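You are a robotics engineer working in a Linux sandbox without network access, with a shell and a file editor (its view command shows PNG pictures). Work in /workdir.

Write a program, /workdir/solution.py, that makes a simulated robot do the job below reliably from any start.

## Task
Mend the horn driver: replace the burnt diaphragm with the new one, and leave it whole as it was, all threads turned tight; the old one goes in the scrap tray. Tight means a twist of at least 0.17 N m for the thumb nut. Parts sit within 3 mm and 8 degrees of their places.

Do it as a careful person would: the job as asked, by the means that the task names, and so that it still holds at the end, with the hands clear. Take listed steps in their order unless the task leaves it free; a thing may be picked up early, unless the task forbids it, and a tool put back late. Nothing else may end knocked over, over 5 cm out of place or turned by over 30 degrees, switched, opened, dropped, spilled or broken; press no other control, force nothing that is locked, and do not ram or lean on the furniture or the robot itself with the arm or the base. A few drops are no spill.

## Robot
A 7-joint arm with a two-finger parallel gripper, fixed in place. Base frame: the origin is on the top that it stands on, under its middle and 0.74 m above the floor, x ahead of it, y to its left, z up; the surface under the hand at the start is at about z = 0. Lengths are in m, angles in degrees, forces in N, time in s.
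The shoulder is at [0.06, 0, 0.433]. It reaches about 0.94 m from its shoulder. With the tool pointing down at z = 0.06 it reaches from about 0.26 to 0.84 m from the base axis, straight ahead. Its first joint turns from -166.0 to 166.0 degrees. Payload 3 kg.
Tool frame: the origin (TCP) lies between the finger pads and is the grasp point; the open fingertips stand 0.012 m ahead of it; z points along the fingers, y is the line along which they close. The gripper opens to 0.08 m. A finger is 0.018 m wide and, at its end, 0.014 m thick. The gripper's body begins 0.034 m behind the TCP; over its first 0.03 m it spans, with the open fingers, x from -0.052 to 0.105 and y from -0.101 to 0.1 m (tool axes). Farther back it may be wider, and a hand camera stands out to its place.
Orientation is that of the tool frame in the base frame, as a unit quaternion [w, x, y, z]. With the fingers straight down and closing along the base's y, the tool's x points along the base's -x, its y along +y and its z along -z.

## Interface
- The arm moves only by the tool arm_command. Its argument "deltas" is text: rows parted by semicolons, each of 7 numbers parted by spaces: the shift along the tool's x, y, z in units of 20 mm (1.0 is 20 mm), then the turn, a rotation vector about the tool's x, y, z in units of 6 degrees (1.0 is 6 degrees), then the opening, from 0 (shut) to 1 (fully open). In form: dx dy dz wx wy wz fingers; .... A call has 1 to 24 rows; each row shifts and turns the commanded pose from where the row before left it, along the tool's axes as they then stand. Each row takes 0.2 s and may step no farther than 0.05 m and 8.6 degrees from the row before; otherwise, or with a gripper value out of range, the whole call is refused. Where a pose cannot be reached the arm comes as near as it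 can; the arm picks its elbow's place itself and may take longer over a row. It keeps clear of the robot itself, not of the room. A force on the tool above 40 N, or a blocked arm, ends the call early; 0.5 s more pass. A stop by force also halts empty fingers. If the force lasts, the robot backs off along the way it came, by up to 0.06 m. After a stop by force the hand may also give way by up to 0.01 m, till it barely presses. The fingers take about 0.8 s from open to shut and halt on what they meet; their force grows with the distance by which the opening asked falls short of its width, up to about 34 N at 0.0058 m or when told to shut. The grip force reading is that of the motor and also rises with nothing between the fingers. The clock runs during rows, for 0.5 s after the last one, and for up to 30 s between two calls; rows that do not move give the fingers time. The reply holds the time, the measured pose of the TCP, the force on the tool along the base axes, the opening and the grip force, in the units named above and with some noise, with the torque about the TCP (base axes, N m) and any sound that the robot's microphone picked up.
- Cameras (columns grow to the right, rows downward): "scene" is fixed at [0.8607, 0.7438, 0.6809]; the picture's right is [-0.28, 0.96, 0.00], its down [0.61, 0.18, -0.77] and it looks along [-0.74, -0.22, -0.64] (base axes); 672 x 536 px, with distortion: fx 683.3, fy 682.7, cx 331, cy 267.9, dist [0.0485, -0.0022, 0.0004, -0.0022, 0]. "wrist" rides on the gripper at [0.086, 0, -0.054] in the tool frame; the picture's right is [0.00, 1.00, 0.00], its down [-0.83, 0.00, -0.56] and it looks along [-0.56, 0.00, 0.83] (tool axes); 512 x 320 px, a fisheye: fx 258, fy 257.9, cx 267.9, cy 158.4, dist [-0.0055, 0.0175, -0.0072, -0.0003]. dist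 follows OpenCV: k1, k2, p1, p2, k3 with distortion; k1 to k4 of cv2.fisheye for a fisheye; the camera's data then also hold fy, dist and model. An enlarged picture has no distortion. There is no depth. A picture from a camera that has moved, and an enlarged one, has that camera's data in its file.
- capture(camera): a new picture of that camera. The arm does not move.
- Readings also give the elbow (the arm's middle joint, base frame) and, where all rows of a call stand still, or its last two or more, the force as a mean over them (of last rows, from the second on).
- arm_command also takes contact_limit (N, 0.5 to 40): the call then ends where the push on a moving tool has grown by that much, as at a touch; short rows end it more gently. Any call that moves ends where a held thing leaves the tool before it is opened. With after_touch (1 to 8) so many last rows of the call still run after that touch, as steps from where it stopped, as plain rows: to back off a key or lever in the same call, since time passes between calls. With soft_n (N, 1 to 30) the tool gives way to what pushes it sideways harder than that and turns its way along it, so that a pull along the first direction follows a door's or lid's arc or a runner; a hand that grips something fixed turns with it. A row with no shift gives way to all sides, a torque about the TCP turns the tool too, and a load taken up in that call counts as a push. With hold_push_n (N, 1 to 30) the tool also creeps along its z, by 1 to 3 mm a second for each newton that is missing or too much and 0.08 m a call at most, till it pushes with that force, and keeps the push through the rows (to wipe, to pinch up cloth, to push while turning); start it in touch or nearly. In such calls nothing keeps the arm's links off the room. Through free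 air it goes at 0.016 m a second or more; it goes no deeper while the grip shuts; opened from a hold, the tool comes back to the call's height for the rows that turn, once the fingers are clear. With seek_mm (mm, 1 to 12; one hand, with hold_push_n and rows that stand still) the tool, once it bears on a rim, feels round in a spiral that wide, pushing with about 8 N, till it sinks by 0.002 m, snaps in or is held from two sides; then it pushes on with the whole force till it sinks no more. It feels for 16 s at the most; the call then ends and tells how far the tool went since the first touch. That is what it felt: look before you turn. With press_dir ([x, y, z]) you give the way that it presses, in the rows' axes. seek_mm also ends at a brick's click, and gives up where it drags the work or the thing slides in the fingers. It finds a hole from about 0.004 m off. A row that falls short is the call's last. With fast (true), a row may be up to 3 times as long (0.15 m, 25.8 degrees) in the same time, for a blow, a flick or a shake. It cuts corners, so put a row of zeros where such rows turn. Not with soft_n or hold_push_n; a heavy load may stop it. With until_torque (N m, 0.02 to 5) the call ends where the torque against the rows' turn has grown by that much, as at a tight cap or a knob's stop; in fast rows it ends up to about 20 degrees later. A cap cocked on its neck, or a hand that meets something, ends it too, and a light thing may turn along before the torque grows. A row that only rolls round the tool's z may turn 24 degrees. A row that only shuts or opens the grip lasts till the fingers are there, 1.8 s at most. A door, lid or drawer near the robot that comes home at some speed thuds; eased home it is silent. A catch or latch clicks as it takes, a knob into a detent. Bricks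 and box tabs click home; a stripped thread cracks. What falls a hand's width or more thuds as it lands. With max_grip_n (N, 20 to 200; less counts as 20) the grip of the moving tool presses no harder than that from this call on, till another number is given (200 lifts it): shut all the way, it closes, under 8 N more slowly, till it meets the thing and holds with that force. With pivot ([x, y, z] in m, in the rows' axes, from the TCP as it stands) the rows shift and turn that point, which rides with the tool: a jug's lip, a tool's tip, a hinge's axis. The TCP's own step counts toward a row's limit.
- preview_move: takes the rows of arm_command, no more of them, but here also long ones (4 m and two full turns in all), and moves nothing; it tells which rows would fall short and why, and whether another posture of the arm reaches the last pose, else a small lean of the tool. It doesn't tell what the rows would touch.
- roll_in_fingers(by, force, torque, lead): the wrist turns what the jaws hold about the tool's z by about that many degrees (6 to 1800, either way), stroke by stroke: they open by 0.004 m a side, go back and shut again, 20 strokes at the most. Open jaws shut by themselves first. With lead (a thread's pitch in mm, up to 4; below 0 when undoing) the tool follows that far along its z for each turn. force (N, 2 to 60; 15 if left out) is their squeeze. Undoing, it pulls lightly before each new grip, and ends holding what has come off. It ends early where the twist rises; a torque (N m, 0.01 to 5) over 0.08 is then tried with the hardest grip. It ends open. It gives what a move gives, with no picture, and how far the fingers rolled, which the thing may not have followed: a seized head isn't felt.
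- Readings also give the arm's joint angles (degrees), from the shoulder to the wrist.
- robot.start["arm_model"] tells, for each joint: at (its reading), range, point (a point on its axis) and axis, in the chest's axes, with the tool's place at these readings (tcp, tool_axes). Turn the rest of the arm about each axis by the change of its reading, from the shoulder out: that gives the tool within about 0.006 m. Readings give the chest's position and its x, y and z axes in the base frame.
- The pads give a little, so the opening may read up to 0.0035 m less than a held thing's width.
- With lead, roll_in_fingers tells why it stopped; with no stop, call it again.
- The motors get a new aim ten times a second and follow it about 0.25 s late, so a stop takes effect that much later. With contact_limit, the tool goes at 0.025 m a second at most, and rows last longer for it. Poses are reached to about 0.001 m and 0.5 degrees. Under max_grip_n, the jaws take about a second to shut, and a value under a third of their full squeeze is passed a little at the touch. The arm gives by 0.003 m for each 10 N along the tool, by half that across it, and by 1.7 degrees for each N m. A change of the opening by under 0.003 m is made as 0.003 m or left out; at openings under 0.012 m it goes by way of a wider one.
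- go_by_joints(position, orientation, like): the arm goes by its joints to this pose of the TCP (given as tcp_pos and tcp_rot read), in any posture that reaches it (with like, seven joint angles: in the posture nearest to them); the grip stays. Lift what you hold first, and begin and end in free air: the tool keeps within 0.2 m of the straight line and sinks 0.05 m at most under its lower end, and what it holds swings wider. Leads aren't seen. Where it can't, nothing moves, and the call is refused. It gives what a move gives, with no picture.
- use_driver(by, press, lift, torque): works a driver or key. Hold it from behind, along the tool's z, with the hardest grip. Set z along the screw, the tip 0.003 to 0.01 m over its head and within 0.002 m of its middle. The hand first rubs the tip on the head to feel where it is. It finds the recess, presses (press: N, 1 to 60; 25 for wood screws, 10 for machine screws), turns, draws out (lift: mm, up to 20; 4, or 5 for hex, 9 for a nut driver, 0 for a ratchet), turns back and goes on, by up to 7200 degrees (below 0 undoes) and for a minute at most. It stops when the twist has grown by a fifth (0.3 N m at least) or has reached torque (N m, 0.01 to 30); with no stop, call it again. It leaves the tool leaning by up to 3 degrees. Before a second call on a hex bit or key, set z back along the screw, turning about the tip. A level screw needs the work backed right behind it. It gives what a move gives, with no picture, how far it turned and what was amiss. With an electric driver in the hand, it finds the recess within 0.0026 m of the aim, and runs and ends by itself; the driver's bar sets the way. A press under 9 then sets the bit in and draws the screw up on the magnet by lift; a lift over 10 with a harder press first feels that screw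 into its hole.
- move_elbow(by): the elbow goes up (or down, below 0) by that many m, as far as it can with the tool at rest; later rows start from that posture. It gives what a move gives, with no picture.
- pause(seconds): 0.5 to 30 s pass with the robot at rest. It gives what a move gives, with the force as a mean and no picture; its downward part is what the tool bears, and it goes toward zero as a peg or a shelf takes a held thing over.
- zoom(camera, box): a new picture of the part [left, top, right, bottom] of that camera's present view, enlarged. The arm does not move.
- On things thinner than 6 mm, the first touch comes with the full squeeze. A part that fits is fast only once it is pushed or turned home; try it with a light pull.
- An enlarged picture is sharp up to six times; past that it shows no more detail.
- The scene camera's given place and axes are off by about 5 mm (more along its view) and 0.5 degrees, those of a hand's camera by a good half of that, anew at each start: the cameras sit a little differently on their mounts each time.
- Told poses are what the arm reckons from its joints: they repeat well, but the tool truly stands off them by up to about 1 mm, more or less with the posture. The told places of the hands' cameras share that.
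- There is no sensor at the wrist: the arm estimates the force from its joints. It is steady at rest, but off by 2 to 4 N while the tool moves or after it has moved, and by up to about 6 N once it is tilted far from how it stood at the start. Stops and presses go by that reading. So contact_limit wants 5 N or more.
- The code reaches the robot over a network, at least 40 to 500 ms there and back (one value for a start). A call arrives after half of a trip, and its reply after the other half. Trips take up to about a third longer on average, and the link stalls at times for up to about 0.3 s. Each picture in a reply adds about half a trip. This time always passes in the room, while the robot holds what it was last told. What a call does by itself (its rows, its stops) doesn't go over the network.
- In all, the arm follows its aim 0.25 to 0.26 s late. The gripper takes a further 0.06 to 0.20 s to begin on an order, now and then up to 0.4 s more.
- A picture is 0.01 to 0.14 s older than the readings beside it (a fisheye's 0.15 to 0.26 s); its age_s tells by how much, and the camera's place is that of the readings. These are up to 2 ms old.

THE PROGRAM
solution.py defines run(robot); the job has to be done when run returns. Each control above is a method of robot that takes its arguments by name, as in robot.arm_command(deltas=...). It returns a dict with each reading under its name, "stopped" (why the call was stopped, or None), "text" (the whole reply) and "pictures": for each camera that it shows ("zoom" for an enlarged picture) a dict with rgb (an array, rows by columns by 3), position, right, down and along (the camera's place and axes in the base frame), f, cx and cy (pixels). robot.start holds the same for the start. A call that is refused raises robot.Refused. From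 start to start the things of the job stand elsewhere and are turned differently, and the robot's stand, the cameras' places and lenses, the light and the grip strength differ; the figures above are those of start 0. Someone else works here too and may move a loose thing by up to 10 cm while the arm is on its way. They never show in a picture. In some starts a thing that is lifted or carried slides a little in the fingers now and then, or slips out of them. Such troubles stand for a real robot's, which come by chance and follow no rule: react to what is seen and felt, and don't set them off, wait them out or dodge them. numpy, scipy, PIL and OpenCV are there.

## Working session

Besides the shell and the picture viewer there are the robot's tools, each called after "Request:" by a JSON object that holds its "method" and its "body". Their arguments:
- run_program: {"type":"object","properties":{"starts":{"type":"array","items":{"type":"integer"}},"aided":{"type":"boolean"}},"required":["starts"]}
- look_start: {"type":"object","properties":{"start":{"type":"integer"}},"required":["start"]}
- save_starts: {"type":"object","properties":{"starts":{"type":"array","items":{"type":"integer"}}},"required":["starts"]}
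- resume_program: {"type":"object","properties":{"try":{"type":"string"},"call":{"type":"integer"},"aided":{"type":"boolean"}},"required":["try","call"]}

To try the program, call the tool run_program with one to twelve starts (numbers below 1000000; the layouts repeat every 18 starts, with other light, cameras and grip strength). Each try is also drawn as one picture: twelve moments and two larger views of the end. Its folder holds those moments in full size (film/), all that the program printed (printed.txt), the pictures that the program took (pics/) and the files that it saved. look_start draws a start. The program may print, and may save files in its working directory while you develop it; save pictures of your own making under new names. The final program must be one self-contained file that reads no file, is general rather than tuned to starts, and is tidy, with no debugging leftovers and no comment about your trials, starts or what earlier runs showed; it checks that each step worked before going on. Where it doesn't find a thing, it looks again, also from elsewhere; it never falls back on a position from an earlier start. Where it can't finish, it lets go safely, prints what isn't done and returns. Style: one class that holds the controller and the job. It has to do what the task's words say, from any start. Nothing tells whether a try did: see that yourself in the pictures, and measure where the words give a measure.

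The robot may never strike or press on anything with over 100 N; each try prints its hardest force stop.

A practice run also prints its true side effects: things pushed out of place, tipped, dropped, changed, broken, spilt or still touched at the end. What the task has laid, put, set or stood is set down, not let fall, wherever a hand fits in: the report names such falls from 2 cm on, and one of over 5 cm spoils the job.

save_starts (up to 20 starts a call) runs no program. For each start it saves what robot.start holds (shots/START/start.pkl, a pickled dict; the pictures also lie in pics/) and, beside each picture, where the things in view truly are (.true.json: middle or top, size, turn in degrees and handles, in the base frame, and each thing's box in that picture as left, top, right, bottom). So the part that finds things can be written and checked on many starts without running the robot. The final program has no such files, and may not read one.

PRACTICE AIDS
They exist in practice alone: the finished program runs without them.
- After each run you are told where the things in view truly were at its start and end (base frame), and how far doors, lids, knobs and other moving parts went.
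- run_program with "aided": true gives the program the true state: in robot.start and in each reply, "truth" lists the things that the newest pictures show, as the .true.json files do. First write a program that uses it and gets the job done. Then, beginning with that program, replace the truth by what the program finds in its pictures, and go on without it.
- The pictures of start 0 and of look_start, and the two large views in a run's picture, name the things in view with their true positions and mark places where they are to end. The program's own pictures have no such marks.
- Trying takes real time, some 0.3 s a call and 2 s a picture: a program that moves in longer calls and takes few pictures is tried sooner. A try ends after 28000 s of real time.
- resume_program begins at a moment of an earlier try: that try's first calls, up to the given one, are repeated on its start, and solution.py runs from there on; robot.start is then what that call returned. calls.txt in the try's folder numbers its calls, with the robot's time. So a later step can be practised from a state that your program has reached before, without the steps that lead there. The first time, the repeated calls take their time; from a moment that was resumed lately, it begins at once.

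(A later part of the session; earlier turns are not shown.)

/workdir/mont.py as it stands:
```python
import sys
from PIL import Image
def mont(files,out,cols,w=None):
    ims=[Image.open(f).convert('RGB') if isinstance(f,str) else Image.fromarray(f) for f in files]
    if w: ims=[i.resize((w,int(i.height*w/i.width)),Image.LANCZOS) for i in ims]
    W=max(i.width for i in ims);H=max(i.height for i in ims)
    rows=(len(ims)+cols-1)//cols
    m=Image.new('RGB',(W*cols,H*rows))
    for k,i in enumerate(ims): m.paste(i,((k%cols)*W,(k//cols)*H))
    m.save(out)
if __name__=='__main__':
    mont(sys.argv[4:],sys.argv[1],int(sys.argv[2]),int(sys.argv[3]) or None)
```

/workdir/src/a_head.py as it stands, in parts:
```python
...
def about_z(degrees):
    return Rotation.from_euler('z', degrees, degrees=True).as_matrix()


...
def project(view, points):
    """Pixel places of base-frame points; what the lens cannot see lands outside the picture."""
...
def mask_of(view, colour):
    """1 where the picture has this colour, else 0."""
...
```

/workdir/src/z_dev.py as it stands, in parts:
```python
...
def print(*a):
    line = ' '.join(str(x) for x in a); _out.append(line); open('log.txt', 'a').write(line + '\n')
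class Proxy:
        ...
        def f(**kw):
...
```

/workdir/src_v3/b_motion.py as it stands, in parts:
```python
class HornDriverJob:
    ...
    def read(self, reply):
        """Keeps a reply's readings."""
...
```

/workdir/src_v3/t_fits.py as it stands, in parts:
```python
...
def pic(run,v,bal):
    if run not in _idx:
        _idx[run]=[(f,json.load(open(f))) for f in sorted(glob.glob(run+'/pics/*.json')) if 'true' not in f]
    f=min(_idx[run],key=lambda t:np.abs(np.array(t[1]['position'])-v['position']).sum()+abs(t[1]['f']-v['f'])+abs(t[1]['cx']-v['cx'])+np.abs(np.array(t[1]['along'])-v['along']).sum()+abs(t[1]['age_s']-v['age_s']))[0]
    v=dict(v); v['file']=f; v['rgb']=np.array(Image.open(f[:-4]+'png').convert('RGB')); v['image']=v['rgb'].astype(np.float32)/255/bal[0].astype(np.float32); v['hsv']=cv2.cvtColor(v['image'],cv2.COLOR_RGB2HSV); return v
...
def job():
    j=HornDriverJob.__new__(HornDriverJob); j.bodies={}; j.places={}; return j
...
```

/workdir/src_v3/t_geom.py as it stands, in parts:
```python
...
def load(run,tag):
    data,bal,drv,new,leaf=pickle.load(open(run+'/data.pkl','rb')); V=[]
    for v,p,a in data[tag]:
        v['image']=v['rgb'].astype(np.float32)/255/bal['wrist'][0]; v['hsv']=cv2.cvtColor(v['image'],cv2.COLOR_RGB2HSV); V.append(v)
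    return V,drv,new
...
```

```bash
cd /workdir && awk '$1>=232 && $1<=294' runs/029_start10/joints.txt | cut -c1-200; grep elbow runs/029_start10/log.txt | head -20
```

```text
232 arm_command [24.0, 79.6, -34.6, 54.9, 39.2, 62.7, -36.4] [0.7925, 0.0629, 0.0443] [0.374, 0.088, 0.4229] [0.3, 0.5, -1.2]
233 arm_command [22.9, 82.3, -33.7, 52.6, 39.1, 61.7, -35.9] [0.7901, 0.0623, 0.0219] [0.375, 0.0841, 0.407] [0.5, -0.5, -1.2]
234 arm_command [23.1, 81.7, -33.4, 53.7, 39.3, 60.9, -36.4] [0.7896, 0.0623, 0.0218] [0.375, 0.0851, 0.4101] [0.1, 0.4, -0.6]
235 arm_command [24.1, 78.7, -33.7, 56.7, 38.9, 61.4, -36.9] [0.7899, 0.063, 0.0421] [0.3741, 0.09, 0.4279] [-0.4, -0.2, -1.4]
236 arm_command [24.4, 77.5, -33.8, 57.8, 38.7, 61.5, -37.1] [0.7901, 0.063, 0.0499] [0.3731, 0.0922, 0.434] [-0.5, 0.7, -0.6]
238 arm_command [26.8, 74.2, -36.7, 61.4, 40.4, 63.2, -38.4] [0.7898, 0.063, 0.0804] [0.3701, 0.101, 0.455] [1.2, -1.1, -1.6]
240 arm_command [86.4, 46.0, -21.8, 136.3, 100.1, 0.0, -10.2] [0.3583, 0.2603, 0.0511] [0.1079, 0.278, 0.5969] [0.5, 0.6, 0.0]
241 move_elbow [78.2, 44.5, -14.9, 134.5, 103.4, -5.2, -16.9] [0.3584, 0.2605, 0.0511] [0.1382, 0.2679, 0.6028] [0.1, 0.0, -0.8]
242 arm_command [84.1, 51.8, -20.0, 130.3, 111.7, 0.1, -21.3] [0.3586, 0.2601, 0.0198] [0.119, 0.2919, 0.5682] [0.3, 0.7, 0.0]
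243 arm_command [84.4, 51.9, -20.3, 130.4, 112.2, 0.3, -21.6] [0.3579, 0.2591, 0.0197] [0.1171, 0.2918, 0.567] [0.2, 1.3, -0.3]
244 arm_command [85.0, 52.1, -21.0, 130.3, 113.4, 1.2, -22.3] [0.358, 0.259, 0.0188] [0.1149, 0.2931, 0.5662] [0.4, 0.4, -0.8]
245 arm_command [85.3, 52.2, -21.2, 130.5, 113.8, 1.4, -22.5] [0.3575, 0.258, 0.0187] [0.1142, 0.293, 0.5661] [-0.2, 0.5, -0.7]
246 arm_command [84.2, 51.9, -20.1, 130.4, 111.7, 0.0, -21.4] [0.358, 0.2592, 0.0197] [0.118, 0.292, 0.567] [-0.3, 1.2, 0.9]
247 arm_command [84.6, 52.7, -20.4, 129.9, 112.4, 0.5, -21.6] [0.3581, 0.2595, 0.0157] [0.116, 0.2941, 0.5629] [-0.2, 0.4, 0.1]
248 arm_command [84.6, 52.7, -20.4, 129.9, 112.4, 0.5, -21.6] [0.3581, 0.2595, 0.0156] [0.116, 0.2941, 0.5629] [-0.2, 0.4, -0.2]
249 arm_command [77.2, 42.4, -12.4, 136.2, 102.0, -7.4, -15.3] [0.3469, 0.263, 0.0592] [0.1382, 0.2622, 0.6121] [0.0, 0.0, 0.6]
252 arm_command [14.0, 40.6, 36.4, 125.8, 128.7, -29.6, -70.3] [0.36, 0.2574, 0.1146] [0.2961, 0.1101, 0.6299] [-0.1, 0.3, 0.1]
255 arm_command [14.0, 40.6, 36.4, 125.8, 128.7, -29.6, -70.3] [0.3599, 0.2574, 0.1146] [0.2961, 0.1101, 0.6299] [0.0, 0.3, 0.0]
256 arm_command [21.2, 46.3, 29.0, 123.9, 122.2, -24.4, -63.4] [0.3601, 0.2578, 0.0609] [0.3049, 0.138, 0.5991] [-0.9, -0.8, 0.2]
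258 arm_command [24.4, 48.9, 25.9, 122.5, 119.8, -22.3, -60.7] [0.3604, 0.2586, 0.0378] [0.307, 0.151, 0.585] [1.3, 0.9, 0.3]
259 arm_command [24.2, 48.8, 26.0, 122.6, 119.9, -22.3, -60.7] [0.3603, 0.2585, 0.0388] [0.307, 0.151, 0.585] [1.1, 0.3, -0.7]
260 arm_command [24.2, 49.0, 26.2, 122.4, 119.7, -22.5, -61.0] [0.3601, 0.2598, 0.0389] [0.307, 0.151, 0.585] [1.0, 0.0, -0.1]
261 arm_command [24.0, 49.0, 26.3, 122.4, 119.7, -22.6, -61.2] [0.361, 0.2593, 0.0387] [0.3069, 0.15, 0.5849] [0.4, 0.1, 0.0]
262 arm_command [24.4, 48.9, 25.9, 122.5, 119.7, -22.2, -60.5] [0.3606, 0.2583, 0.0378] [0.307, 0.151, 0.585] [0.3, 0.3, -0.6]
263 arm_command [27.4, 51.5, 22.9, 121.1, 117.7, -20.1, -57.9] [0.3603, 0.2589, 0.0163] [0.3069, 0.1638, 0.571] [-1.1, -0.1, 0.6]
264 arm_command [27.4, 51.4, 22.9, 121.2, 117.7, -20.0, -57.9] [0.3603, 0.2589, 0.0163] [0.3069, 0.1638, 0.571] [-1.0, -0.1, 0.6]
265 arm_command [25.8, 48.9, 24.3, 121.9, 122.1, -21.5, -62.6] [0.3601, 0.2588, 0.0358] [0.3039, 0.156, 0.5841] [0.0, -0.7, -1.6]
266 arm_command [24.7, 48.1, 25.4, 122.4, 122.5, -22.2, -63.1] [0.3603, 0.2587, 0.0432] [0.304, 0.151, 0.5891] [1.2, -0.5, -0.8]
270 arm_command [20.1, 44.8, 30.3, 124.1, 124.6, -25.6, -65.7] [0.3598, 0.259, 0.0738] [0.302, 0.1331, 0.6071] [-0.6, -0.7, 1.7]
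272 arm_command [23.3, 47.4, 27.0, 122.9, 122.1, -23.7, -62.8] [0.3605, 0.258, 0.0514] [0.3039, 0.146, 0.593] [0.2, -1.3, -1.0]
273 arm_command [27.6, 50.9, 22.7, 121.2, 119.1, -20.4, -59.0] [0.3598, 0.2581, 0.0202] [0.305, 0.164, 0.5728] [0.4, 1.2, -0.3]
274 arm_command [28.1, 51.4, 22.3, 120.9, 118.7, -20.1, -58.6] [0.36, 0.2583, 0.0162] [0.3049, 0.166, 0.571] [-0.2, -0.2, -0.3]
275 arm_command [28.1, 51.4, 22.3, 120.9, 118.7, -20.1, -58.6] [0.36, 0.2583, 0.0162] [0.3051, 0.1659, 0.5699] [-0.1, -0.2, -0.6]
276 arm_command [21.2, 46.6, 29.3, 123.8, 121.4, -25.0, -62.5] [0.3601, 0.2579, 0.0606] [0.3048, 0.1381, 0.5979] [-2.1, 0.3, -1.2]
279 arm_command [12.5, 41.4, 38.3, 125.9, 126.6, -30.7, -68.5] [0.3599, 0.2584, 0.1152] [0.3, 0.1062, 0.6269] [0.3, 0.5, -0.6]
282 arm_command [12.5, 41.4, 38.3, 125.9, 126.6, -30.7, -68.5] [0.3599, 0.2585, 0.1152] [0.3, 0.1062, 0.6269] [0.3, 0.6, -0.6]
283 arm_command [20.8, 46.4, 29.4, 123.8, 122.0, -24.8, -63.3] [0.3601, 0.258, 0.0614] [0.3061, 0.1369, 0.5989] [-0.3, 0.2, -1.3]
285 arm_command [24.0, 49.0, 26.2, 122.6, 119.5, -22.5, -60.4] [0.3599, 0.2582, 0.0382] [0.3069, 0.1498, 0.5848] [-0.1, -0.8, -0.5]
286 arm_command [27.1, 51.6, 23.2, 121.2, 117.4, -20.3, -57.8] [0.3601, 0.2582, 0.0159] [0.3079, 0.163, 0.57] [-0.6, -0.5, -0.3]
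287 arm_command [27.1, 51.5, 23.2, 121.2, 117.4, -20.3, -57.8] [0.3601, 0.2583, 0.016] [0.3068, 0.1631, 0.5701] [-0.6, -0.5, -0.2]
288 arm_command [24.0, 49.3, 26.3, 122.6, 118.5, -22.5, -59.6] [0.3602, 0.2582, 0.036] [0.308, 0.1502, 0.5829] [-0.2, 0.7, -0.9]
289 arm_command [22.7, 48.5, 27.6, 123.2, 119.1, -23.4, -60.3] [0.36, 0.2578, 0.0443] [0.3082, 0.1451, 0.588] [0.9, -0.1, -1.2]
293 arm_command [18.1, 45.5, 32.4, 124.6, 121.6, -26.7, -63.3] [0.3598, 0.2585, 0.0741] [0.3069, 0.1269, 0.6051] [-0.4, -0.1, -1.2]
   elbow [-31.4, 45.3, 43.2, 121.2, -56.4, 35.9, -125.6] -> [-6.9, 34.8, 19.4, 124.3, -27.4, 24.6, -143.6] None
   ! 58 move_elbow row 1
   elbow [86.4, 46.0, -21.8, 136.3, 100.1, 0.0, -10.2] -> [78.2, 44.5, -14.9, 134.5, 103.4, -5.2, -16.9] None
   ! 241 move_elbow row 1
```

```bash
cd /workdir && grep -v elbow runs/029_start14/log.txt | cut -c1-220 | grep -n -B14 -A14 "40 N"; echo ------; grep -v elbow runs/029_start16/log.txt | cut -c1-190 | sed -n '/slipped/,$p' | head -90
```

```text
5-[22 29s] == step put_aside first nut
6-[27 54s] driver [480.1 438.5   0. ] yaw -14.8 tilt 0.0 sup 0.88 pins 0.0 true [481. 438.  33.] yaw -135.0 tilt 0
7-(2.2 0 -0.01)(2.3 -5 0.01)(2.6 -3 0.07)(1.9 -3 0.02)(1.7 -2 0.05)(2.6 -3 0.15)(2.2 -1 -0.04)(1.9 -1 -0.05)(2.4 -5 -0.06)(1.6 0 0.03)[54 137s] take first nut precheck 0.88 open 0.0239 grip 44.2 F [0.2, -0.1, 0.4]
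8-[57 141s] held first nut [-0.7 -0.1  1. ] lean [0.2 0.2] yaw 148.4 sup 0.90 open 0.0239
9-[65 155s] lower first nut [382.3 564.4  26.5] turn-az 110 lean [0.2 0.2] above 0.6 miss [ 0.4 -0.1 -0.1]
10-[68 159s] shows first nut [381.9 564.6  25.5] yaw -41.3 tilt 0.0 sup 0.94 true [382. 565.  16.] yaw 25.0 tilt 0
11-[68 159s] == step put_aside second nut
12-[73 169s] driver [480.2 438.3   0. ] yaw -14.6 tilt 0.0 sup 0.84 pins 0.0 true [481. 439.  33.] yaw -135.0 tilt 0
13-(1.9 -1 -0.03)(2.0 -3 0.05)(2.0 -2 0.05)(2.3 -5 0.15)(1.9 -4 -0.01)(2.0 -2 -0.01)(2.3 -6 0.01)(2.2 -3 -0.04)(2.3 -5 0.18)(0.2 -1 0.10)[97 247s] take second nut precheck 0.84 open 0.0239 grip 43.5 F [-1.9, -0.9, -1.1]
14-[100 251s] held second nut [0.6 0.4 0.3] lean [ 0.6 -1. ] yaw 148.3 sup 0.96 open 0.0239
15-[107 264s] lower second nut [399.5 299.9  25.8] turn-az 160 lean [ 0.9 -0.7] above 0.9 miss [ 0.3 -0.5  0. ]
16-[110 268s] shows second nut [400.2 299.   25.5] yaw -10.3 tilt 0.0 sup 0.89 true [401. 300.  16.] yaw 55.0 tilt 0
17-[110 268s] == step put_aside third nut
18-[115 278s] driver [480.  438.6   0. ] yaw -14.7 tilt 0.0 sup 0.91 pins 0.0 true [481. 439.  33.] yaw -135.0 tilt 0
19:(2.0 -6 -0.02)(1.3 -6 -0.03)(1.3 -5 -0.06)(1.5 -3 0.07)(1.3 -3 0.12)(1.7 -6 0.01)(1.1 -2 0.04)(1.2 -4 0.06)(1.9 -6 -0.06)   ! 142 arm_command stopped in row 8: the force on the tool passed its limit at 40 N (the  F [1.6,
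20:the turn of the nut was stopped: stopped in row 8: the force on the tool passed its limit at 40 N (the readings are from after the stop); the commanded pose is now the measured one; trying again
21-[148 368s] driver [480.7 439.    0. ] yaw -14.5 tilt 0.0 sup 0.76 pins 0.0 true [481. 439.  33.] yaw -135.0 tilt 0
22-(0.8 0 0.07)[154 381s] take third nut precheck 0.76 open 0.0237 grip 44.1 F [-2.3, -0.8, 0.1]
23-[157 385s] held third nut [-0.4  0.2  0.7] lean [-0.2  1.8] yaw 155.0 sup 0.96 open 0.0237
24-[166 401s] lower third nut [321.2 428.3  26.2] turn-az 170 lean [-1.5  1.1] above 0.1 miss [0.2 0.3 0.3]
25-[169 405s] shows third nut [321.4 428.2  25.5] yaw 24.0 tilt 0.0 sup 0.95 true [322. 429.  16.] yaw -160.0 tilt 0
26-[169 405s] == step put_aside cover
27-[172 409s] driver [481.1 438.8   0. ] yaw -14.5 tilt 0.0 sup 0.76 pins 0.0 true [481. 439.  33.] yaw -135.0 tilt 0
28-[173 409s] grasp cover [481.1 438.8  71.8] turn-az 89 lean [ 0. -0.] gap 7.5
29-[182 425s] take cover precheck 0.79 open 0.0596 grip 43.7 F [-0.7, -1.7, 1.7]
30-[185 429s] held cover [ 0.2 -0.3  6.1] lean [ 0.  -0.7] yaw -150.0 sup 0.72 open 0.0596
31-[188 438s] lower cover [259.9 556.1  19.1] turn-az 70 lean [-0.4 -0.5] above 4.9 miss [-0.5 -0.  -0.2]
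32-[191 441s] shows cover [259.5 556.4  13. ] yaw -5.6 tilt 0.0 sup 0.80 true [260. 556.  11.] yaw -126.0 tilt 0
33-[191 441s] == step scrap_burnt
34-[194 447s] tray True (array([278., 210.,   4.]), 41)
------
the first nut slipped out of the fingers; trying again
[67 148s] loose nut [572.8 309.6  25.8] yaw -18.9 tilt 0.2 sup 0.94 true [574. 309.  16.] yaw -16.0 tilt 0
[69 148s] grasp first nut [572.8 309.6  26.3] turn-az 40 lean [-0.2  0.1] gap 21.0
[78 165s] take first nut precheck 0.98 open 0.0241 grip 43.2 F [1.0, 0.2, 0.7]
[81 169s] held first nut [-0.3  0.4  0.5] lean [ 0.2 -0.1] yaw -90.5 sup 0.97 open 0.0241
[89 181s] lower first nut [569.9 308.4  26. ] turn-az 40 lean [-0.2 -0.1] above 0.2 miss [ 0.1 -0.4 -0. ]
[92 184s] shows first nut [569.8 308.6  25.5] yaw -19.3 tilt 0.0 sup 0.98 true [571. 308.  16.] yaw -16.0 tilt 0
[92 184s] == step put_aside second nut
[96 191s] driver [649.1 170.4   0. ] yaw -59.2 tilt 0.0 sup 0.83 pins 0.0 true [650. 170.  33.] yaw -180.0 tilt 0
(2.2 -8 -0.01)(1.8 -8 -0.01)(2.4 -11 -0.05)(1.6 -7 0.06)(1.9 -7 0.17)(2.3 -9 0.07)(2.1 -10 0.09)(2.1 -8 -0.05)(2.5 -8 -0.04)(0.2 -3 -0.05)[120 267s] take second nut precheck 0.83 open 0.0241
[123 270s] held second nut [-1.2 -0.2  0.3] lean [-0.4  2.6] yaw 177.5 sup 0.91 open 0.0241
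[131 284s] lower second nut [655.4 329.4  25.8] turn-az 110 lean [1.5 2.2] above 0.2 miss [ 0.3  0.9 -0.3]
[134 287s] shows second nut [654.4 331.   25.5] yaw -43.7 tilt 0.0 sup 0.95 true [656. 330.  16.] yaw -21.0 tilt 0
[134 287s] == step put_aside third nut
[139 297s] driver [648.7 170.6   0. ] yaw -58.9 tilt 0.0 sup 0.81 pins 0.0 true [649. 170.  33.] yaw -179.0 tilt 0
(3.5 -7 0.08)(2.9 -4 0.06)(3.1 -8 -0.09)(3.0 -7 -0.02)(2.9 -8 -0.11)(3.2 -8 -0.10)(2.9 -5 -0.03)(3.1 -7 -0.11)(3.6 -9 0.00)(1.3 -2 0.14)[163 372s] take third nut precheck 0.81 open 0.0241 gr
[166 376s] held third nut [-0.2  0.1 -0.7] lean [-0.2 -0.4] yaw -175.2 sup 0.97 open 0.0241
[170 384s] lower third nut [610.2  15.2  24.8] turn-az 120 lean [-0.4 -0. ] above 26.4 miss [0.2 0.3 0.5]
the third nut met something on its way down; trying again
[176 393s] lower third nut [719.   26.7  24.8] turn-az 120 lean [-0.4 -0.1] above 0.7 miss [ 0.4 -0.4 -0.2]
[179 396s] shows third nut [724.1  30.1  25.5] yaw -53.1 tilt 0.0 sup 0.98 true [725.  29.  16.] yaw -31.0 tilt 0
[182 399s] shows third nut [724.2  29.9  25.5] yaw -53.1 tilt 0.0 sup 0.98 true [725.  29.  16.] yaw -31.0 tilt 0
[183 399s] grasp third nut [724.2  29.9  26. ] turn-az 119 lean [ 0. -0.] gap 33.6
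[193 413s] take third nut precheck 0.97 open 0.0238 grip 43.2 F [2.0, 0.7, -2.5]
[196 417s] held third nut [-0.4  0.2  0.3] lean [0.2 0.2] yaw -175.4 sup 0.91 open 0.0238
[203 427s] lower third nut [719.2  26.5  25.8] turn-az 120 lean [ 0.2 -0. ] above 0.4 miss [0.1 0.2 0. ]
[206 431s] shows third nut [718.6  27.5  25.5] yaw -53.1 tilt 0.0 sup 0.97 true [720.  27.  16.] yaw -31.0 tilt 0
[206 431s] == step put_aside cover
[209 434s] driver [648.6 170.2   0. ] yaw -59.1 tilt 0.0 sup 0.83 pins 0.0 true [649. 170.  33.] yaw -179.0 tilt 0
[210 434s] grasp cover [648.6 170.2  71.8] turn-az 75 lean [ 0. -0.] gap 7.5
[217 445s] take cover precheck 0.76 open 0.0595 grip 43.0 F [0.4, -2.2, -1.0]
[220 449s] held cover [0.2 0.3 5.4] lean [ 0.3 -0.6] yaw -150.0 sup 0.73 open 0.0595
[224 459s] lower cover [581.2 442.2  18.4] turn-az 50 lean [-0.6 -0.3] above 0.6 miss [ 0.1 -0.1  0.2]
[227 463s] shows cover [581. 442.  13.] yaw -59.5 tilt 0.0 sup 0.82 true [582. 441.  11.] yaw -180.0 tilt 0
[227 463s] == step scrap_burnt
[230 467s] tray True (array([347., 151.,   4.]), 177)
[233 472s] driver [648.5 170.2   0. ] yaw -59.1 tilt 0.0 sup 0.92 pins 0.0 true [649. 170.  33.] yaw -179.0 tilt 0
[234 472s] grasp burnt [648.5 170.2  65.7] turn-az 75 lean [ 0. -0.] gap 1.4
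[242 484s] take burnt precheck 1.00 open 0.0513 grip 42.9 F [4.0, 0.0, -0.2]
[245 488s] held burnt [0.3 0.2 7.2] lean [ 0.1 -0.3] yaw -173.3 sup 0.86 open 0.0513
[251 528s] lower burnt [348.1 164.8  28.2] turn-az 88 lean [-32.   0.] above 2.3 miss [ 0.3 -0.2 -0. ]
[254 531s] shows burnt [351.3 153.6  12.5] yaw -57.7 tilt 0.0 sup 0.75 true [352. 154.  11.] yaw -155.0 tilt 0
[257 535s] tray True (array([352., 151.,   4.]), 175)
[260 538s] shows burnt [350.9 153.8  12.5] yaw -57.9 tilt 0.0 sup 0.83 true [352. 154.  11.] yaw -155.0 tilt 0
[260 538s] == step put_on new
[267 548s] loose new [782.2 178.9   8.6] yaw 59.2 tilt 0.2 sup 0.99 true [783. 179.   7.] yaw 59.0 tilt 0
[269 548s] grasp new [782.2 178.9  16.6] turn-az 135 lean [ 0.2 -0.1] gap 16.7
[277 566s] take new precheck 0.97 open 0.0513 grip 43.3 F [-0.9, -1.0, -1.4]
[280 570s] held new [ 0.4 -0.   6.9] lean [ 0.5 -0. ] yaw -90.3 sup 0.97 open 0.0513
[284 577s] driver [648.2 170.2   0. ] yaw -59.1 tilt 0.0 sup 0.73 pins 60 true [649. 170.  33.] yaw -179.0 tilt 0
[287 580s] held new [1.1 0.5 6.9] lean [0.5 0.1] yaw -90.2 sup 0.97 open 0.0513
[292 590s] lower new [648.8 171.3  64.6] turn-az 75 lean [0. 0.] above 0.5 miss [-0.2  0.2  0.1]
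[297 595s] driver [648.3 170.3   0. ] yaw -59.1 tilt 0.0 sup 0.84 pins 60 true [649. 170.  33.] yaw -179.0 tilt 0
[297 595s] == step put_on cover
[300 597s] driver [648.4 170.4   0. ] yaw -59.1 tilt 0.0 sup 0.82 pins 60 true [649. 170.  33.] yaw -179.0 tilt 0
[303 600s] shows cover [580.7 441.9  13. ] yaw -59.5 tilt 0.0 sup 0.85 true [582. 441.  11.] yaw -180.0 tilt 0
[304 600s] grasp cover [580.7 441.9  19.5] turn-az 50 lean [ 0. -0.] gap 31.5
[310 611s] take cover precheck 0.82 open 0.0595 grip 43.1 F [2.5, -1.3, -1.1]
[313 615s] held cover [0.  0.2 6.2] lean [0.  0.1] yaw -150.2 sup 0.65 open 0.0595
[317 623s] held cover [0.1 0.2 6.1] lean [-0.1 -0.3] yaw -150.0 sup 0.75 open 0.0595
[325 636s] lower cover [648.6 170.4  71.4] turn-az 75 lean [0. 0.] above 0.0 miss [-0.2  0.3 -0.1]
[330 641s] driver [648.1 170.5   0. ] yaw -59.7 tilt 0.0 sup 0.78 pins 60 true [649. 170.  33.] yaw -179.0 tilt 0
[330 641s] == step tighten first nut
[333 645s] shows first nut [569.6 308.2  25.5] yaw -19.3 tilt 0.0 sup 0.96 true [571. 308.  16.] yaw -16.0 tilt 0
[334 645s] grasp first nut [569.6 308.2  26. ] turn-az 50 lean [ 0. -0.] gap 17.3
[342 657s] take first nut precheck 0.97 open 0.0238 grip 42.9 F [2.6, -2.8, 0.2]
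[345 661s] held first nut [-0.9  0.3  0.3] lean [-0.   0.1] yaw -100.2 sup 0.87 open 0.0238
[349 667s] driver [648.3 170.2   0. ] yaw -59.3 tilt 0.0 sup 0.75 pins 60 true [649. 170.  33.] yaw -179.0 tilt 0
[352 669s] held first nut [-0.9 -0.2  0. ] lean [-0.1  0.1] yaw -100.2 sup 0.91 open 0.0238
[354 669s] stud [ 0.4 -0.1  0. ] sup 0.91
[357 676s] lower first nut [689.1 193.4  88.3] turn-az 163 lean [0. 0.] above 0.6 miss [0.  0.1 0.3]
(-0.5 -2 0.20)[359 680s] takes True lag 2.5 [1.8, 1.8, -9.1]
(-0.8 -3 -0.07)(-0.7 -2 -0.11)(0.0 -0 -0.04)(0.1 -3 0.04)(0.2 -0 0.01)(0.2 -1 0.04)(0.3 -1 0.17)   ! 375 roll_in_fingers the twist at the wrist rose to the torque asked for F [2.1, -2.8, -1.
   rolled 256.0
   ! 379 roll_in_fingers the twist at the wrist rose to the torque asked for F [2.9, 2.0, -2.3]
   rolled 295.0
   ! 383 roll_in_fingers the twist at the wrist rose to the torque asked for F [1.9, -3.0, -0.6]
   rolled 472.0
   ! 387 roll_in_fingers the twist at the wrist rose to the torque asked for F [1.2, -1.3, -1.6]
   rolled 192.0
   ! 391 roll_in_fingers the twist at the wrist rose to the torque asked for F [0.5, -0.9, -2.2]
   rolled 2.0
[395 923s] == step tighten second nut
[398 926s] shows second nut [654.7 330.9  25.5] yaw -43.7 tilt 0.0 sup 0.96 true [656. 330.  16.] yaw -21.0 tilt 0
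[399 926s] grasp second nut [654.7 330.9  26. ] turn-az 92 lean [ 0. -0.] gap 15.4
[409 941s] take second nut precheck 0.96 open 0.0238 grip 43.4 F [1.4, -0.5, -1.2]
[412 945s] held second nut [-0.4  0.3  0.8] lean [-0.   0.5] yaw -165.1 sup 0.88 open 0.0238
[416 950s] driver [648.4 170.3   0. ] yaw -59.7 tilt 0.0 sup 0.73 pins 60 true [650. 170.  33.] yaw -180.0 tilt 0
[419 952s] held second nut [-0.1  0.1  0.4] lean [-0.1  0.3] yaw -165.1 sup 0.91 open 0.0238
[421 952s] stud [ 0.4 -0.1  0. ] sup 0.96
```

```bash
cd /workdir && grep -v elbow runs/029_start17/log.txt | cut -c1-190 | grep -B14 -A14 "no free way"; echo; grep -v elbow runs/029_start3/log.txt | cut -c1-190 | grep -B8 -A24 "askew"; grep -h "takes" runs/029_start*/log.txt | cut -c1-100
```

```text
[149 352s] shows third nut [418.5  61.6  25.5] yaw -5.0 tilt 0.0 sup 0.92 true [419.  62.  16.] yaw -29.0 tilt 0
[149 352s] == step put_aside cover
[152 356s] driver [ 437.9 -126.8    0. ] yaw 15.2 tilt 0.0 sup 0.85 pins 0.0 true [ 438. -127.   33.] yaw 135.0 tilt 0
[153 356s] grasp cover [ 437.9 -126.8   71.8] turn-az 184 lean [ 0. -0.] gap 7.5
[163 369s] take cover precheck 0.81 open 0.0595 grip 33.7 F [1.2, -0.7, 5.3]
[166 373s] held cover [-0.5 -0.1  5.7] lean [0.  0.3] yaw -149.9 sup 0.80 open 0.0595
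[173 386s] lower cover [675.9  21.3  18.7] turn-az 160 lean [0.1 0.2] above 0.5 miss [ 0.6  0.3 -0.2]
[176 389s] shows cover [676.3  22.1  13. ] yaw 11.9 tilt 0.0 sup 0.85 true [677.  21.  11.] yaw 132.0 tilt 0
[176 389s] == step scrap_burnt
[179 394s] tray True (array([203.,  73.,   4.]), 131)
[182 399s] driver [ 438.2 -127.     0. ] yaw 15.3 tilt 0.0 sup 0.89 pins 0.0 true [ 438. -127.   33.] yaw 135.0 tilt 0
[183 399s] grasp burnt [ 438.2 -127.    65.7] turn-az 179 lean [ 0. -0.] gap 1.4
[193 412s] take burnt precheck 0.99 open 0.0504 grip 33.4 F [-0.2, -0.6, 0.3]
[196 416s] held burnt [-0.3 -0.1  7.4] lean [0.2 0.2] yaw -122.8 sup 0.86 open 0.0504
there is no free way for the arm; trying again
[203 435s] lower burnt [548.   97.5  15.9] turn-az 150 lean [0.2 0.1] above 0.3 miss [0.8 0.3 0. ]
[206 438s] shows burnt [548.4  98.2   8.5] yaw 39.5 tilt 0.0 sup 0.84 true [549.  98.   7.] yaw 136.0 tilt 0
[209 443s] tray True (array([203.,  73.,   4.]), 132)
[212 447s] shows burnt [548.1  98.3   8.5] yaw 39.9 tilt 0.0 sup 0.84 true [549.  98.   7.] yaw 136.0 tilt 0
[215 448s] shows burnt [548.2  98.3   8.5] yaw 40.1 tilt 0.0 sup 0.84 true [549.  98.   7.] yaw 136.0 tilt 0
[216 448s] grasp burnt [548.2  98.3  16.5] turn-az 149 lean [ 0. -0.] gap 20.5
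[226 463s] take burnt precheck 0.97 open 0.0504 grip 34.2 F [1.1, -0.3, 2.4]
[229 467s] held burnt [ 0.6 -0.2  7.2] lean [-0.1  0.1] yaw -103.4 sup 0.83 open 0.0504
there is no free way for the arm; trying again
[235 482s] lower burnt [547.2  97.7  15.7] turn-az 150 lean [-0.1  0.1] above 0.1 miss [ 0.3 -0.3  0. ]
[238 486s] shows burnt [548.1  97.3   8.5] yaw 54.8 tilt 0.0 sup 0.85 true [549.  97.   7.] yaw 138.0 tilt 0
[241 490s] tray True (array([203.,  73.,   4.]), 131)
[244 494s] shows burnt [548.1  97.6   8.5] yaw 54.7 tilt 0.0 sup 0.84 true [549.  97.   7.] yaw 138.0 tilt 0
[247 496s] shows burnt [548.2  97.5   8.5] yaw 54.7 tilt 0.0 sup 0.84 true [549.  97.   7.] yaw 138.0 tilt 0
[248 496s] grasp burnt [548.2  97.5  16.5] turn-az 148 lean [ 0. -0.] gap 20.5
[255 507s] take burnt precheck 0.99 open 0.0504 grip 33.9 F [1.8, -0.6, 3.5]
[258 511s] held burnt [0.4 0.1 7.6] lean [0.  0.3] yaw -102.6 sup 0.84 open 0.0504
[262 524s] lower burnt [205.9  73.3  26.8] turn-az 170 lean [-5.  24.5] above 0.1 miss [-0.5  0.1  0.2]
[265 527s] shows burnt [196.6  72.5  12.5] yaw 96.2 tilt 0.0 sup 0.74 true [198.  73.  11.] yaw 174.0 tilt 0
[268 530s] tray True (array([203.,  72.,   4.]), 131)
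[271 532s] shows burnt [196.7  72.6  12.5] yaw 93.0 tilt 0.0 sup 0.85 true [198.  73.  11.] yaw 174.0 tilt 0
[271 532s] == step put_on new
[278 543s] loose new [ 667.2 -189.7    8.2] yaw -51.8 tilt 0.6 sup 0.97 true [ 668. -190.    7.] yaw -52.0 tilt 0

[199 457s] shows burnt [  96.6 -212.    12.5] yaw 70.1 tilt 0.0 sup 0.87 true [  97. -213.   11.] yaw 167.0 tilt 0
[202 463s] tray True (array([  97., -193.,    4.]), 86)
[205 465s] shows burnt [  96.3 -211.4   12.5] yaw 70.2 tilt 0.0 sup 0.86 true [  97. -213.   11.] yaw 167.0 tilt 0
[205 465s] == step put_on new
[212 476s] loose new [  66.4 -777.    12.7] yaw 39.0 tilt 15.1 sup 0.98 true [  67. -777.   11.] yaw 39.0 tilt 15
[214 476s] grasp new [  66.4 -776.3   20.7] turn-az -11 lean [-5. -0.] gap 10.8
[220 491s] take new precheck 0.99 open 0.0508 grip 44.1 F [-2.0, 2.1, 1.4]
[223 495s] held new [0.5 0.1 8.1] lean [-0.1 20.5] yaw 137.8 sup 0.99 open 0.0508
the new sits askew in the fingers; trying again
[232 511s] lower new [ 382.6 -459.8   16.3] turn-az -40 lean [-20.5   1.8] above 0.2 miss [-0.9 -0.9 -0.3]
[235 515s] shows new [ 383.  -463.8    8.5] yaw 44.3 tilt 0.0 sup 0.99 true [ 384. -463.    7.] yaw 45.0 tilt 0
[239 520s] shows new [ 383.5 -462.2    8.5] yaw 44.6 tilt 0.0 sup 0.98 true [ 384. -463.    7.] yaw 45.0 tilt 0
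[240 520s] grasp new [ 383.5 -462.2   16.5] turn-az -50 lean [ 0. -0.] gap 22.6
[250 535s] take new precheck 0.98 open 0.0506 grip 43.9 F [-2.1, 2.7, 1.5]
[253 539s] held new [-0.6 -0.   7.8] lean [-0.3  0.2] yaw 150.4 sup 0.99 open 0.0506
[257 545s] driver [ 119.6 -498.9    0. ] yaw -29.9 tilt 0.0 sup 0.86 pins 120 true [ 120. -500.   33.] yaw 90.0 tilt 0
[260 549s] held new [-0.7  0.4  8. ] lean [-0.2  0.1] yaw 150.4 sup 0.97 open 0.0506
[268 562s] lower new [ 118.9 -498.5   65.7] turn-az 23 lean [0. 0.] above 0.0 miss [ 0.8 -0.3 -0.3]
[273 567s] driver [ 119.8 -498.9    0. ] yaw -29.9 tilt 0.0 sup 0.90 pins 120 true [ 120. -500.   33.] yaw 90.0 tilt 0
[273 567s] == step put_on cover
[276 569s] driver [ 119.8 -498.9    0. ] yaw -29.9 tilt 0.0 sup 0.89 pins 120 true [ 120. -500.   33.] yaw 90.0 tilt 0
[279 573s] shows cover [ 234.7 -669.6   13. ] yaw -25.5 tilt 0.0 sup 0.95 true [ 235. -670.   11.] yaw 95.0 tilt 0
[280 573s] grasp cover [ 234.7 -669.6   19.5] turn-az -40 lean [ 0. -0.] gap 31.5
[290 590s] take cover precheck 0.81 open 0.0595 grip 44.0 F [-1.8, 0.4, 3.5]
[293 594s] held cover [0.2 0.2 5.5] lean [ 0.1 -0.1] yaw 90.3 sup 0.81 open 0.0595
[297 598s] held cover [0.2 0.3 5.8] lean [ 0.1 -0.3] yaw 90.1 sup 0.80 open 0.0595
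[301 608s] lower cover [ 119.5 -498.8   71.1] turn-az -37 lean [0. 0.] above 0.2 miss [-0.3 -0.2 -0.1]
[306 613s] driver [ 119.4 -499.1    0. ] yaw -29.4 tilt 0.0 sup 0.79 pins 120 true [ 120. -500.   33.] yaw 90.0 tilt 0
[306 613s] == step tighten first nut
[309 616s] shows first nut [ 254.7 -415.6   25.5] yaw -7.8 tilt 0.0 sup 0.87 true [ 255. -416.   16.] yaw -74.0 tilt 0
[310 616s] grasp first nut [ 254.7 -415.6   26. ] turn-az -43 lean [ 0. -0.] gap 29.0
[317 627s] take first nut precheck 0.94 open 0.0239 grip 43.6 F [-0.7, 2.4, 2.0]
[320 631s] held first nut [0.5 0.1 0.7] lean [-0.1 -0. ] yaw 99.7 sup 0.97 open 0.0239
(-0.2 -2 0.06)[328 647s] takes True lag 2.8 [1.8, 1.8, -8.8]
(0.3 1 -0.02)[382 804s] takes True lag 3.3 [4.5, 2.8, -6.8]
(0.2 -4 0.05)[440 1003s] takes True lag 3.1 [3.3, 0.6, -7.6]
(-0.8 2 0.13)[310 553s] takes True lag 2.2 [4.4, 3.2, -4.4]
(-0.2 3 0.23)[362 686s] takes True lag 2.8 [1.0, -2.4, -5.5]
(0.0 1 0.13)[423 873s] takes True lag 3.0 [2.4, 2.6, -5.3]
(-0.5 -2 0.20)[359 680s] takes True lag 2.5 [1.8, 1.8, -9.1]
(-0.2 -1 0.16)[426 964s] takes True lag 2.7 [5.6, 1.7, -8.2]
(0.1 -1 0.05)[511 1148s] takes True lag 3.1 [5.5, 0.4, -8.1]
(-0.6 0 0.14)[372 668s] takes True lag 2.4 [2.5, -3.6, -9.3]
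(-0.5 2 0.00)[430 853s] takes True lag 2.4 [1.1, -1.6, -8.8]
(-0.4 3 0.04)[481 989s] takes True lag 2.6 [3.7, -0.7, -5.3]
(-0.5 2 -0.08)[307 580s] takes True lag 2.4 [0.1, -2.2, -7.9]
(-0.2 1 0.22)[495 961s] takes True lag 2.7 [1.1, -2.5, -7.0]
(-0.5 3 -0.04)[339 658s] takes True lag 2.5 [-4.1, 3.5, -7.5]
(-0.6 1 0.07)[395 802s] takes True lag 2.4 [-0.8, 0.8, -7.8]
(-0.6 1 0.01)[452 949s] takes True lag 2.4 [0.8, 2.4, -6.2]
(-0.3 -2 0.06)[383 829s] takes True lag 2.6 [0.4, -1.3, -12.6]
(-0.2 0 0.09)[438 989s] takes True lag 2.8 [1.2, -1.3, -9.9]
(-0.5 -2 0.15)[493 1148s] takes True lag 2.5 [1.5, -4.6, -10.3]
```

```bash
cd /workdir && awk '$1>=136 && $1<=146' runs/029_start14/joints.txt | cut -c1-200; grep "! 142" runs/029_start14/log.txt | cut -c150-400; echo ---; grep -v elbow runs/029_start16/log.txt | cut -c1-190 | sed -n '/tighten third/,$p' | head -40; python3 - <<'EOF'
import pickle,glob,numpy as np
np.set_printoptions(suppress=True,precision=3)
for r in sorted(glob.glob('runs/029_*')+glob.glob('runs/026_*')):
    fs=sorted(glob.glob(r+'/state_*.pkl'),key=lambda f:int(f.split('_')[-1][:-4]))
    s=pickle.load(open(fs[1],'rb'))
    b=s['bodies'].get('leaflet')
    if b is None: print(r,None); continue
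    b=b[0]; n=b[0,:2]/np.linalg.norm(b[0,:2]); k=np.linalg.norm(b[0,:2])
    c=n*(b[0,3]/k-0.0965)+b[1,:2]*(b[1,3]-0.21)
    print(r,c,np.degrees(np.arctan2(n[1],n[0])).round())
EOF
python3 - <<'EOF'
import pickle
s=pickle.load(open('/workdir/shots/0/start.pkl','rb'))
print([ (j['range']) for j in s['arm_model']['joints']] if isinstance(s['arm_model'],dict) and 'joints' in s['arm_model'] else s['arm_model'])
EOF
```

```text
136 arm_command [5.6, 53.1, 36.1, 107.0, -51.0, 37.5, -131.5] [0.5129, 0.4062, 0.09] [0.3471, 0.0768, 0.5698] [-0.9, -1.8, -2.1]
137 arm_command [46.9, 43.8, -4.6, 110.3, 7.1, 26.3, 68.7] [0.5119, 0.4065, 0.0886] [0.2551, 0.1992, 0.604] [-1.6, -0.6, 0.5]
138 arm_command [5.5, 53.1, 36.1, 106.9, -51.0, 37.3, -131.7] [0.5135, 0.4065, 0.0899] [0.3471, 0.0758, 0.569] [1.8, -3.0, -4.2]
139 arm_command [46.9, 43.9, -4.6, 110.3, 7.1, 26.1, 68.5] [0.5127, 0.4059, 0.088] [0.255, 0.1989, 0.6042] [-1.6, -3.3, 0.0]
140 arm_command [5.5, 53.2, 36.1, 106.9, -50.8, 37.5, -131.4] [0.513, 0.4062, 0.0892] [0.347, 0.0769, 0.569] [-0.3, -1.1, -6.0]
141 arm_command [46.9, 43.8, -4.6, 110.3, 7.2, 26.2, 68.6] [0.5122, 0.4064, 0.0884] [0.2549, 0.1991, 0.6038] [-1.5, -1.5, 0.8]
142 arm_command [25.5, 45.2, 15.3, 109.6, -24.0, 28.4, -21.5] [0.5131, 0.4053, 0.0901] [0.3029, 0.1399, 0.5989] [1.6, -0.9, -0.2]
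143 arm_command [25.6, 45.2, 15.3, 109.6, -24.0, 28.4, -21.4] [0.5131, 0.4053, 0.0901] [0.3032, 0.141, 0.5988] [0.1, -1.7, 0.6]
144 arm_command [23.8, 39.2, 17.6, 112.1, -22.0, 31.9, -22.7] [0.5125, 0.4052, 0.1351] [0.2881, 0.1277, 0.628] [1.1, -1.4, -0.7]
145 arm_command [23.8, 39.2, 17.6, 112.1, -22.0, 32.0, -22.7] [0.5124, 0.4054, 0.1351] [0.2881, 0.1277, 0.628] [1.2, -1.5, -0.7]
 in row 8: the force on the tool passed its limit at 40 N (the  F [1.6, -0.9, -0.2]
---
[450 1069s] == step tighten third nut
[453 1072s] shows third nut [718.9  27.3  25.5] yaw -53.1 tilt 0.0 sup 0.97 true [720.  27.  16.] yaw -31.0 tilt 0
[454 1072s] grasp third nut [718.9  27.3  26. ] turn-az 90 lean [ 0. -0.] gap 33.6
the fingers met something beside the third nut; trying again
[467 1089s] shows third nut [718.7  26.9  25.5] yaw -53.1 tilt 0.0 sup 0.98 true [720.  27.  16.] yaw -31.0 tilt 0
[468 1089s] grasp third nut [718.7  26.9  26. ] turn-az 90 lean [ 0. -0.] gap 33.6
the fingers met something beside the third nut; trying again
[479 1105s] shows third nut [718.9  27.3  25.5] yaw -53.1 tilt 0.0 sup 0.98 true [720.  27.  16.] yaw -31.0 tilt 0
[480 1105s] grasp third nut [718.9  27.3  26. ] turn-az 90 lean [ 0. -0.] gap 33.6
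[490 1120s] take third nut precheck 0.99 open 0.0238 grip 43.2 F [1.4, 0.6, -0.1]
[493 1124s] held third nut [-0.1  0.3  0.9] lean [ 0.3 -0.8] yaw -145.0 sup 0.94 open 0.0238
[497 1129s] driver [648.1 170.6   0. ] yaw -59.3 tilt 0.0 sup 0.70 pins 60 true [649. 170.  33.] yaw -180.0 tilt 0
[500 1132s] held third nut [-0.1 -0.1  0.4] lean [ 0.1 -1. ] yaw -145.0 sup 0.88 open 0.0238
[502 1132s] stud [-0.  -0.3  0. ] sup 0.92
[509 1144s] lower third nut [649.2 124.2  88.7] turn-az 163 lean [0. 0.] above 1.0 miss [-0. -0.  0.]
(0.1 -1 0.05)[511 1148s] takes True lag 3.1 [5.5, 0.4, -8.1]
(-0.2 -2 0.21)(-0.5 1 0.09)(0.7 -1 0.13)(0.6 -3 0.05)(-0.5 -2 -0.21)(1.0 -1 -0.08)(0.7 -1 0.07)   ! 527 roll_in_fingers the twist at the wrist rose to the torque asked for F [2.2, -1.3, -1.5
   rolled 255.0
   ! 531 roll_in_fingers the twist at the wrist rose to the torque asked for F [3.1, -1.7, -1.2]
   rolled 2.0
[535 1251s] == step check_nut first nut
[539 1256s] driver [647.9 170.1   0. ] yaw -59.6 tilt 0.0 sup 0.76 pins 60 true [649. 170.  33.] yaw -180.0 tilt 0
   ! 543 roll_in_fingers the twist at the wrist rose to the torque asked for F [2.3, -1.6, -2.9]
   rolled 295.0
   ! 547 roll_in_fingers the twist at the wrist rose to the torque asked for F [3.1, -0.7, -1.5]
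   rolled 474.0
   ! 551 roll_in_fingers the twist at the wrist rose to the torque asked for F [3.6, -1.3, -2.6]
   rolled 1.0
[559 1401s] == step check_nut second nut
[563 1406s] driver [648.4 170.4   0. ] yaw -59.9 tilt 0.0 sup 0.78 pins 60 true [649. 170.  33.] yaw 180.0 tilt 0
   ! 568 roll_in_fingers the twist at the wrist rose to the torque asked for F [2.2, -3.4, -1.9]
   rolled 23.0
[576 1442s] == step check_nut third nut
[580 1447s] driver [648.3 170.4   0. ] yaw -59.8 tilt 0.0 sup 0.76 pins 60 true [649. 170.  33.] yaw 180.0 tilt 0
   ! 584 roll_in_fingers the twist at the wrist rose to the torque asked for F [1.9, 0.3, 1.2]
   rolled 2.0
The driver is mended.
runs/026_start0 [0.01  0.766] 140.0
runs/026_start10 [ 0.432 -0.148] -80.0
runs/026_start11 [0.562 0.515] -9.0
runs/026_start12 [0.568 0.602] 3.0
runs/026_start13 [ 0.581 -0.107] -99.0
runs/026_start6 [ 0.697 -0.077] -98.0
runs/026_start8 [0.66  0.328] -51.0
runs/026_start9 [0.29  0.483] 130.0
runs/029_start10 [ 0.431 -0.148] -80.0
runs/029_start14 [0.722 0.23 ] -40.0
runs/029_start15 [0.739 0.077] -33.0
runs/029_start16 [ 0.341 -0.089] -165.0
runs/029_start17 [ 0.274 -0.35 ] -152.0
runs/029_start2 [-0.168 -0.477] 180.0
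runs/029_start3 [-0.187 -0.482] -172.0
runs/029_start4 [-0.094 -0.452] -175.0
{'at': [111.78, 8.07, -17.05, 137.37, 4.16, 34.93, 91.51], 'range': [[-164.0, 164.0], [-99.0, 99.0], [-164.0, 164.0], [6.0, 174.0], [-164.0, 164.0], [-33.0, 179.0], [-209.0, 119.0]], 'point': [[0.06, 0.0, 0.0], [0.06, 0.0, 0.0], [0.0435, 0.0412, 0.3129], [0.037, 0.1227, 0.3018], [0.0235, 0.41, 0.0344], [0.0235, 0.41, 0.0344], [0.0211, 0.4981, -0.0725]], 'axis': [[0.0, 0.0, 1.0], [-0.9286, -0.3711, 0.0], [-0.0521, 0.1303, 0.9901], [-0.9955, -0.0852, -0.0411], [-0.0152, 0.5732, -0.8193], [-0.9997, -0.0259, 0.0005], [-0.0005, 0.001, -1.0]], 'slides': [False, False, False, False, False, False, False], 'tcp': [0.0211, 0.4982, -0.1725], 'tool_axes': [[-1.0, 0.0005, 0.0005], [0.0006, 1.0, 0.001], [-0.0005, 0.001, -1.0]]}
```

View /workdir/runs/029_start16/film.png

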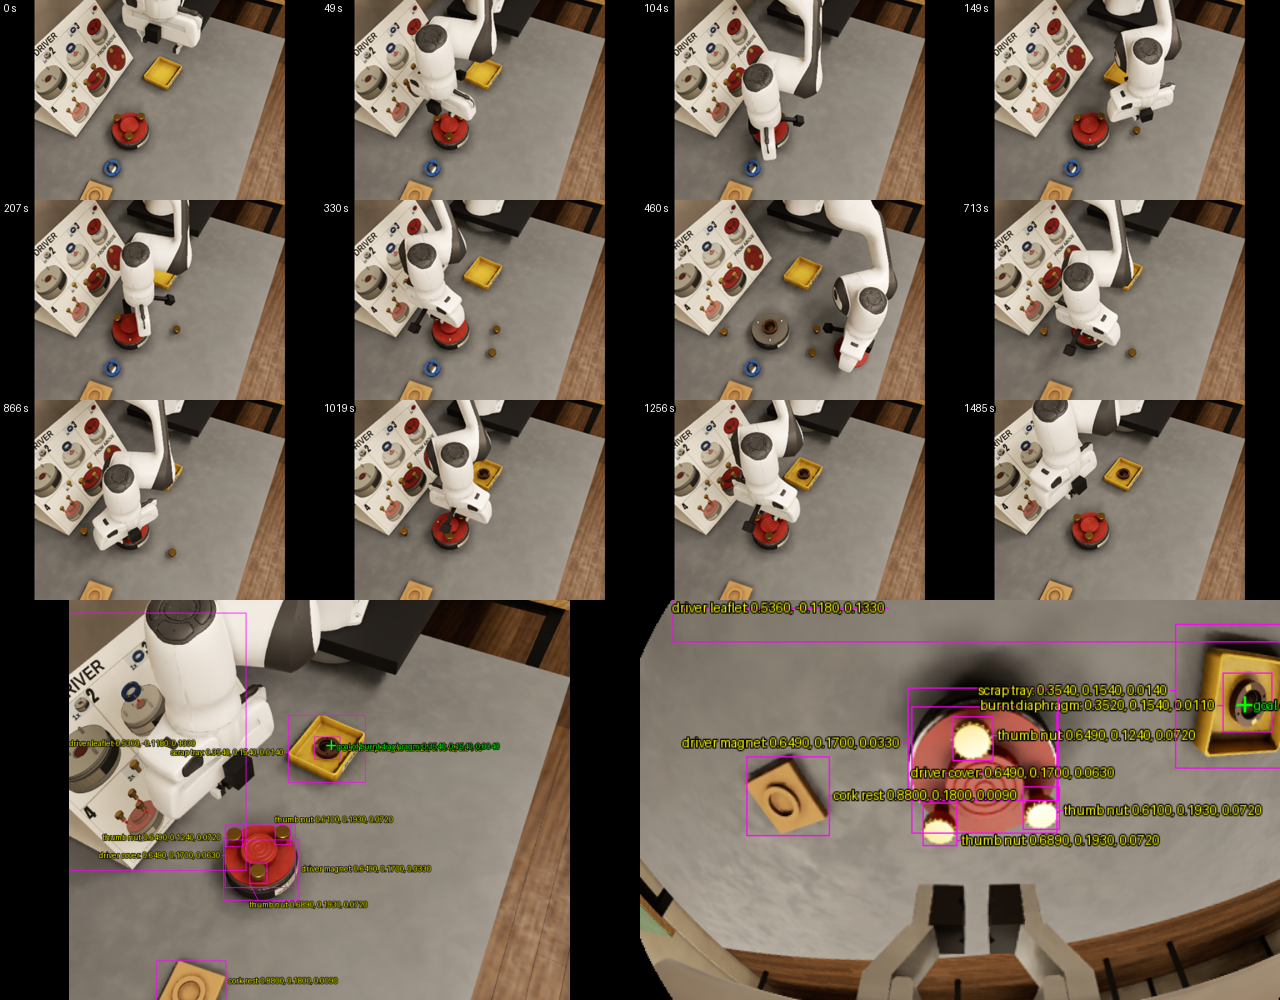

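```bash
cd /workdir && cat > src/t_leaf.py <<'EOF'
exec(open('src/t_fits.py').read().split("if __name__")[0])
def load(run):
    fs=sorted(glob.glob(run+'/state_*.pkl'),key=lambda f:int(f.split('_')[-1][:-4]))
    s=pickle.load(open(fs[1],'rb')); j=job(); j.__dict__.update(s)
    j.table_views=[pic(run,v,s['balance']['scene' if v['tool'] is None else 'wrist']) for v in s['table_views']]
    return j
def leaf(j):
    b=j.bodies.get('leaflet')
    if b is None: return None
    b=b[0]; k=np.linalg.norm(b[0,:2]); n=b[0,:2]/k
    return n*(b[0,3]/k-0.0965)+b[1,:2]*(b[1,3]-0.21), np.degrees(np.arctan2(n[1],n[0]))
if __name__=='__main__':
    j=load('runs/'+sys.argv[1]); ims=[]
    c,t=leaf(j); print(c,t)
    for v in j.table_views:
        im=v['rgb'].copy(); m=mask_of(v,'paper'); im2=(im*0.4+np.array([0,150,0])*m[...,None]).astype(np.uint8)
        P=np.array([[-0.0965,-.21,0],[-0.0965,.21,0],[0,.21,.265],[0,-.21,.265],[-0.0965,-.21,0]]); P=np.vstack([np.linspace(a,b,30) for a,b in zip(P,P[1:])])@about_z(t).T+[*c,0]
        for u in project(v,P): cv2.circle(im2,tuple(u.round().astype(int).tolist()),1,(255,0,255),-1)
        print(v['level']); ims+= [cv2.resize(im,(512,360)),cv2.resize(im2,(512,360))]
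    mont(ims,'v/a.png',4)
EOF
python3 src/t_leaf.py 029_start16
```

```text
[ 0.34 -0.09] -165.00000000000003
0.5058824
0.5764706
0.5764706
0.5764706
0.5764706
0.5764706
```

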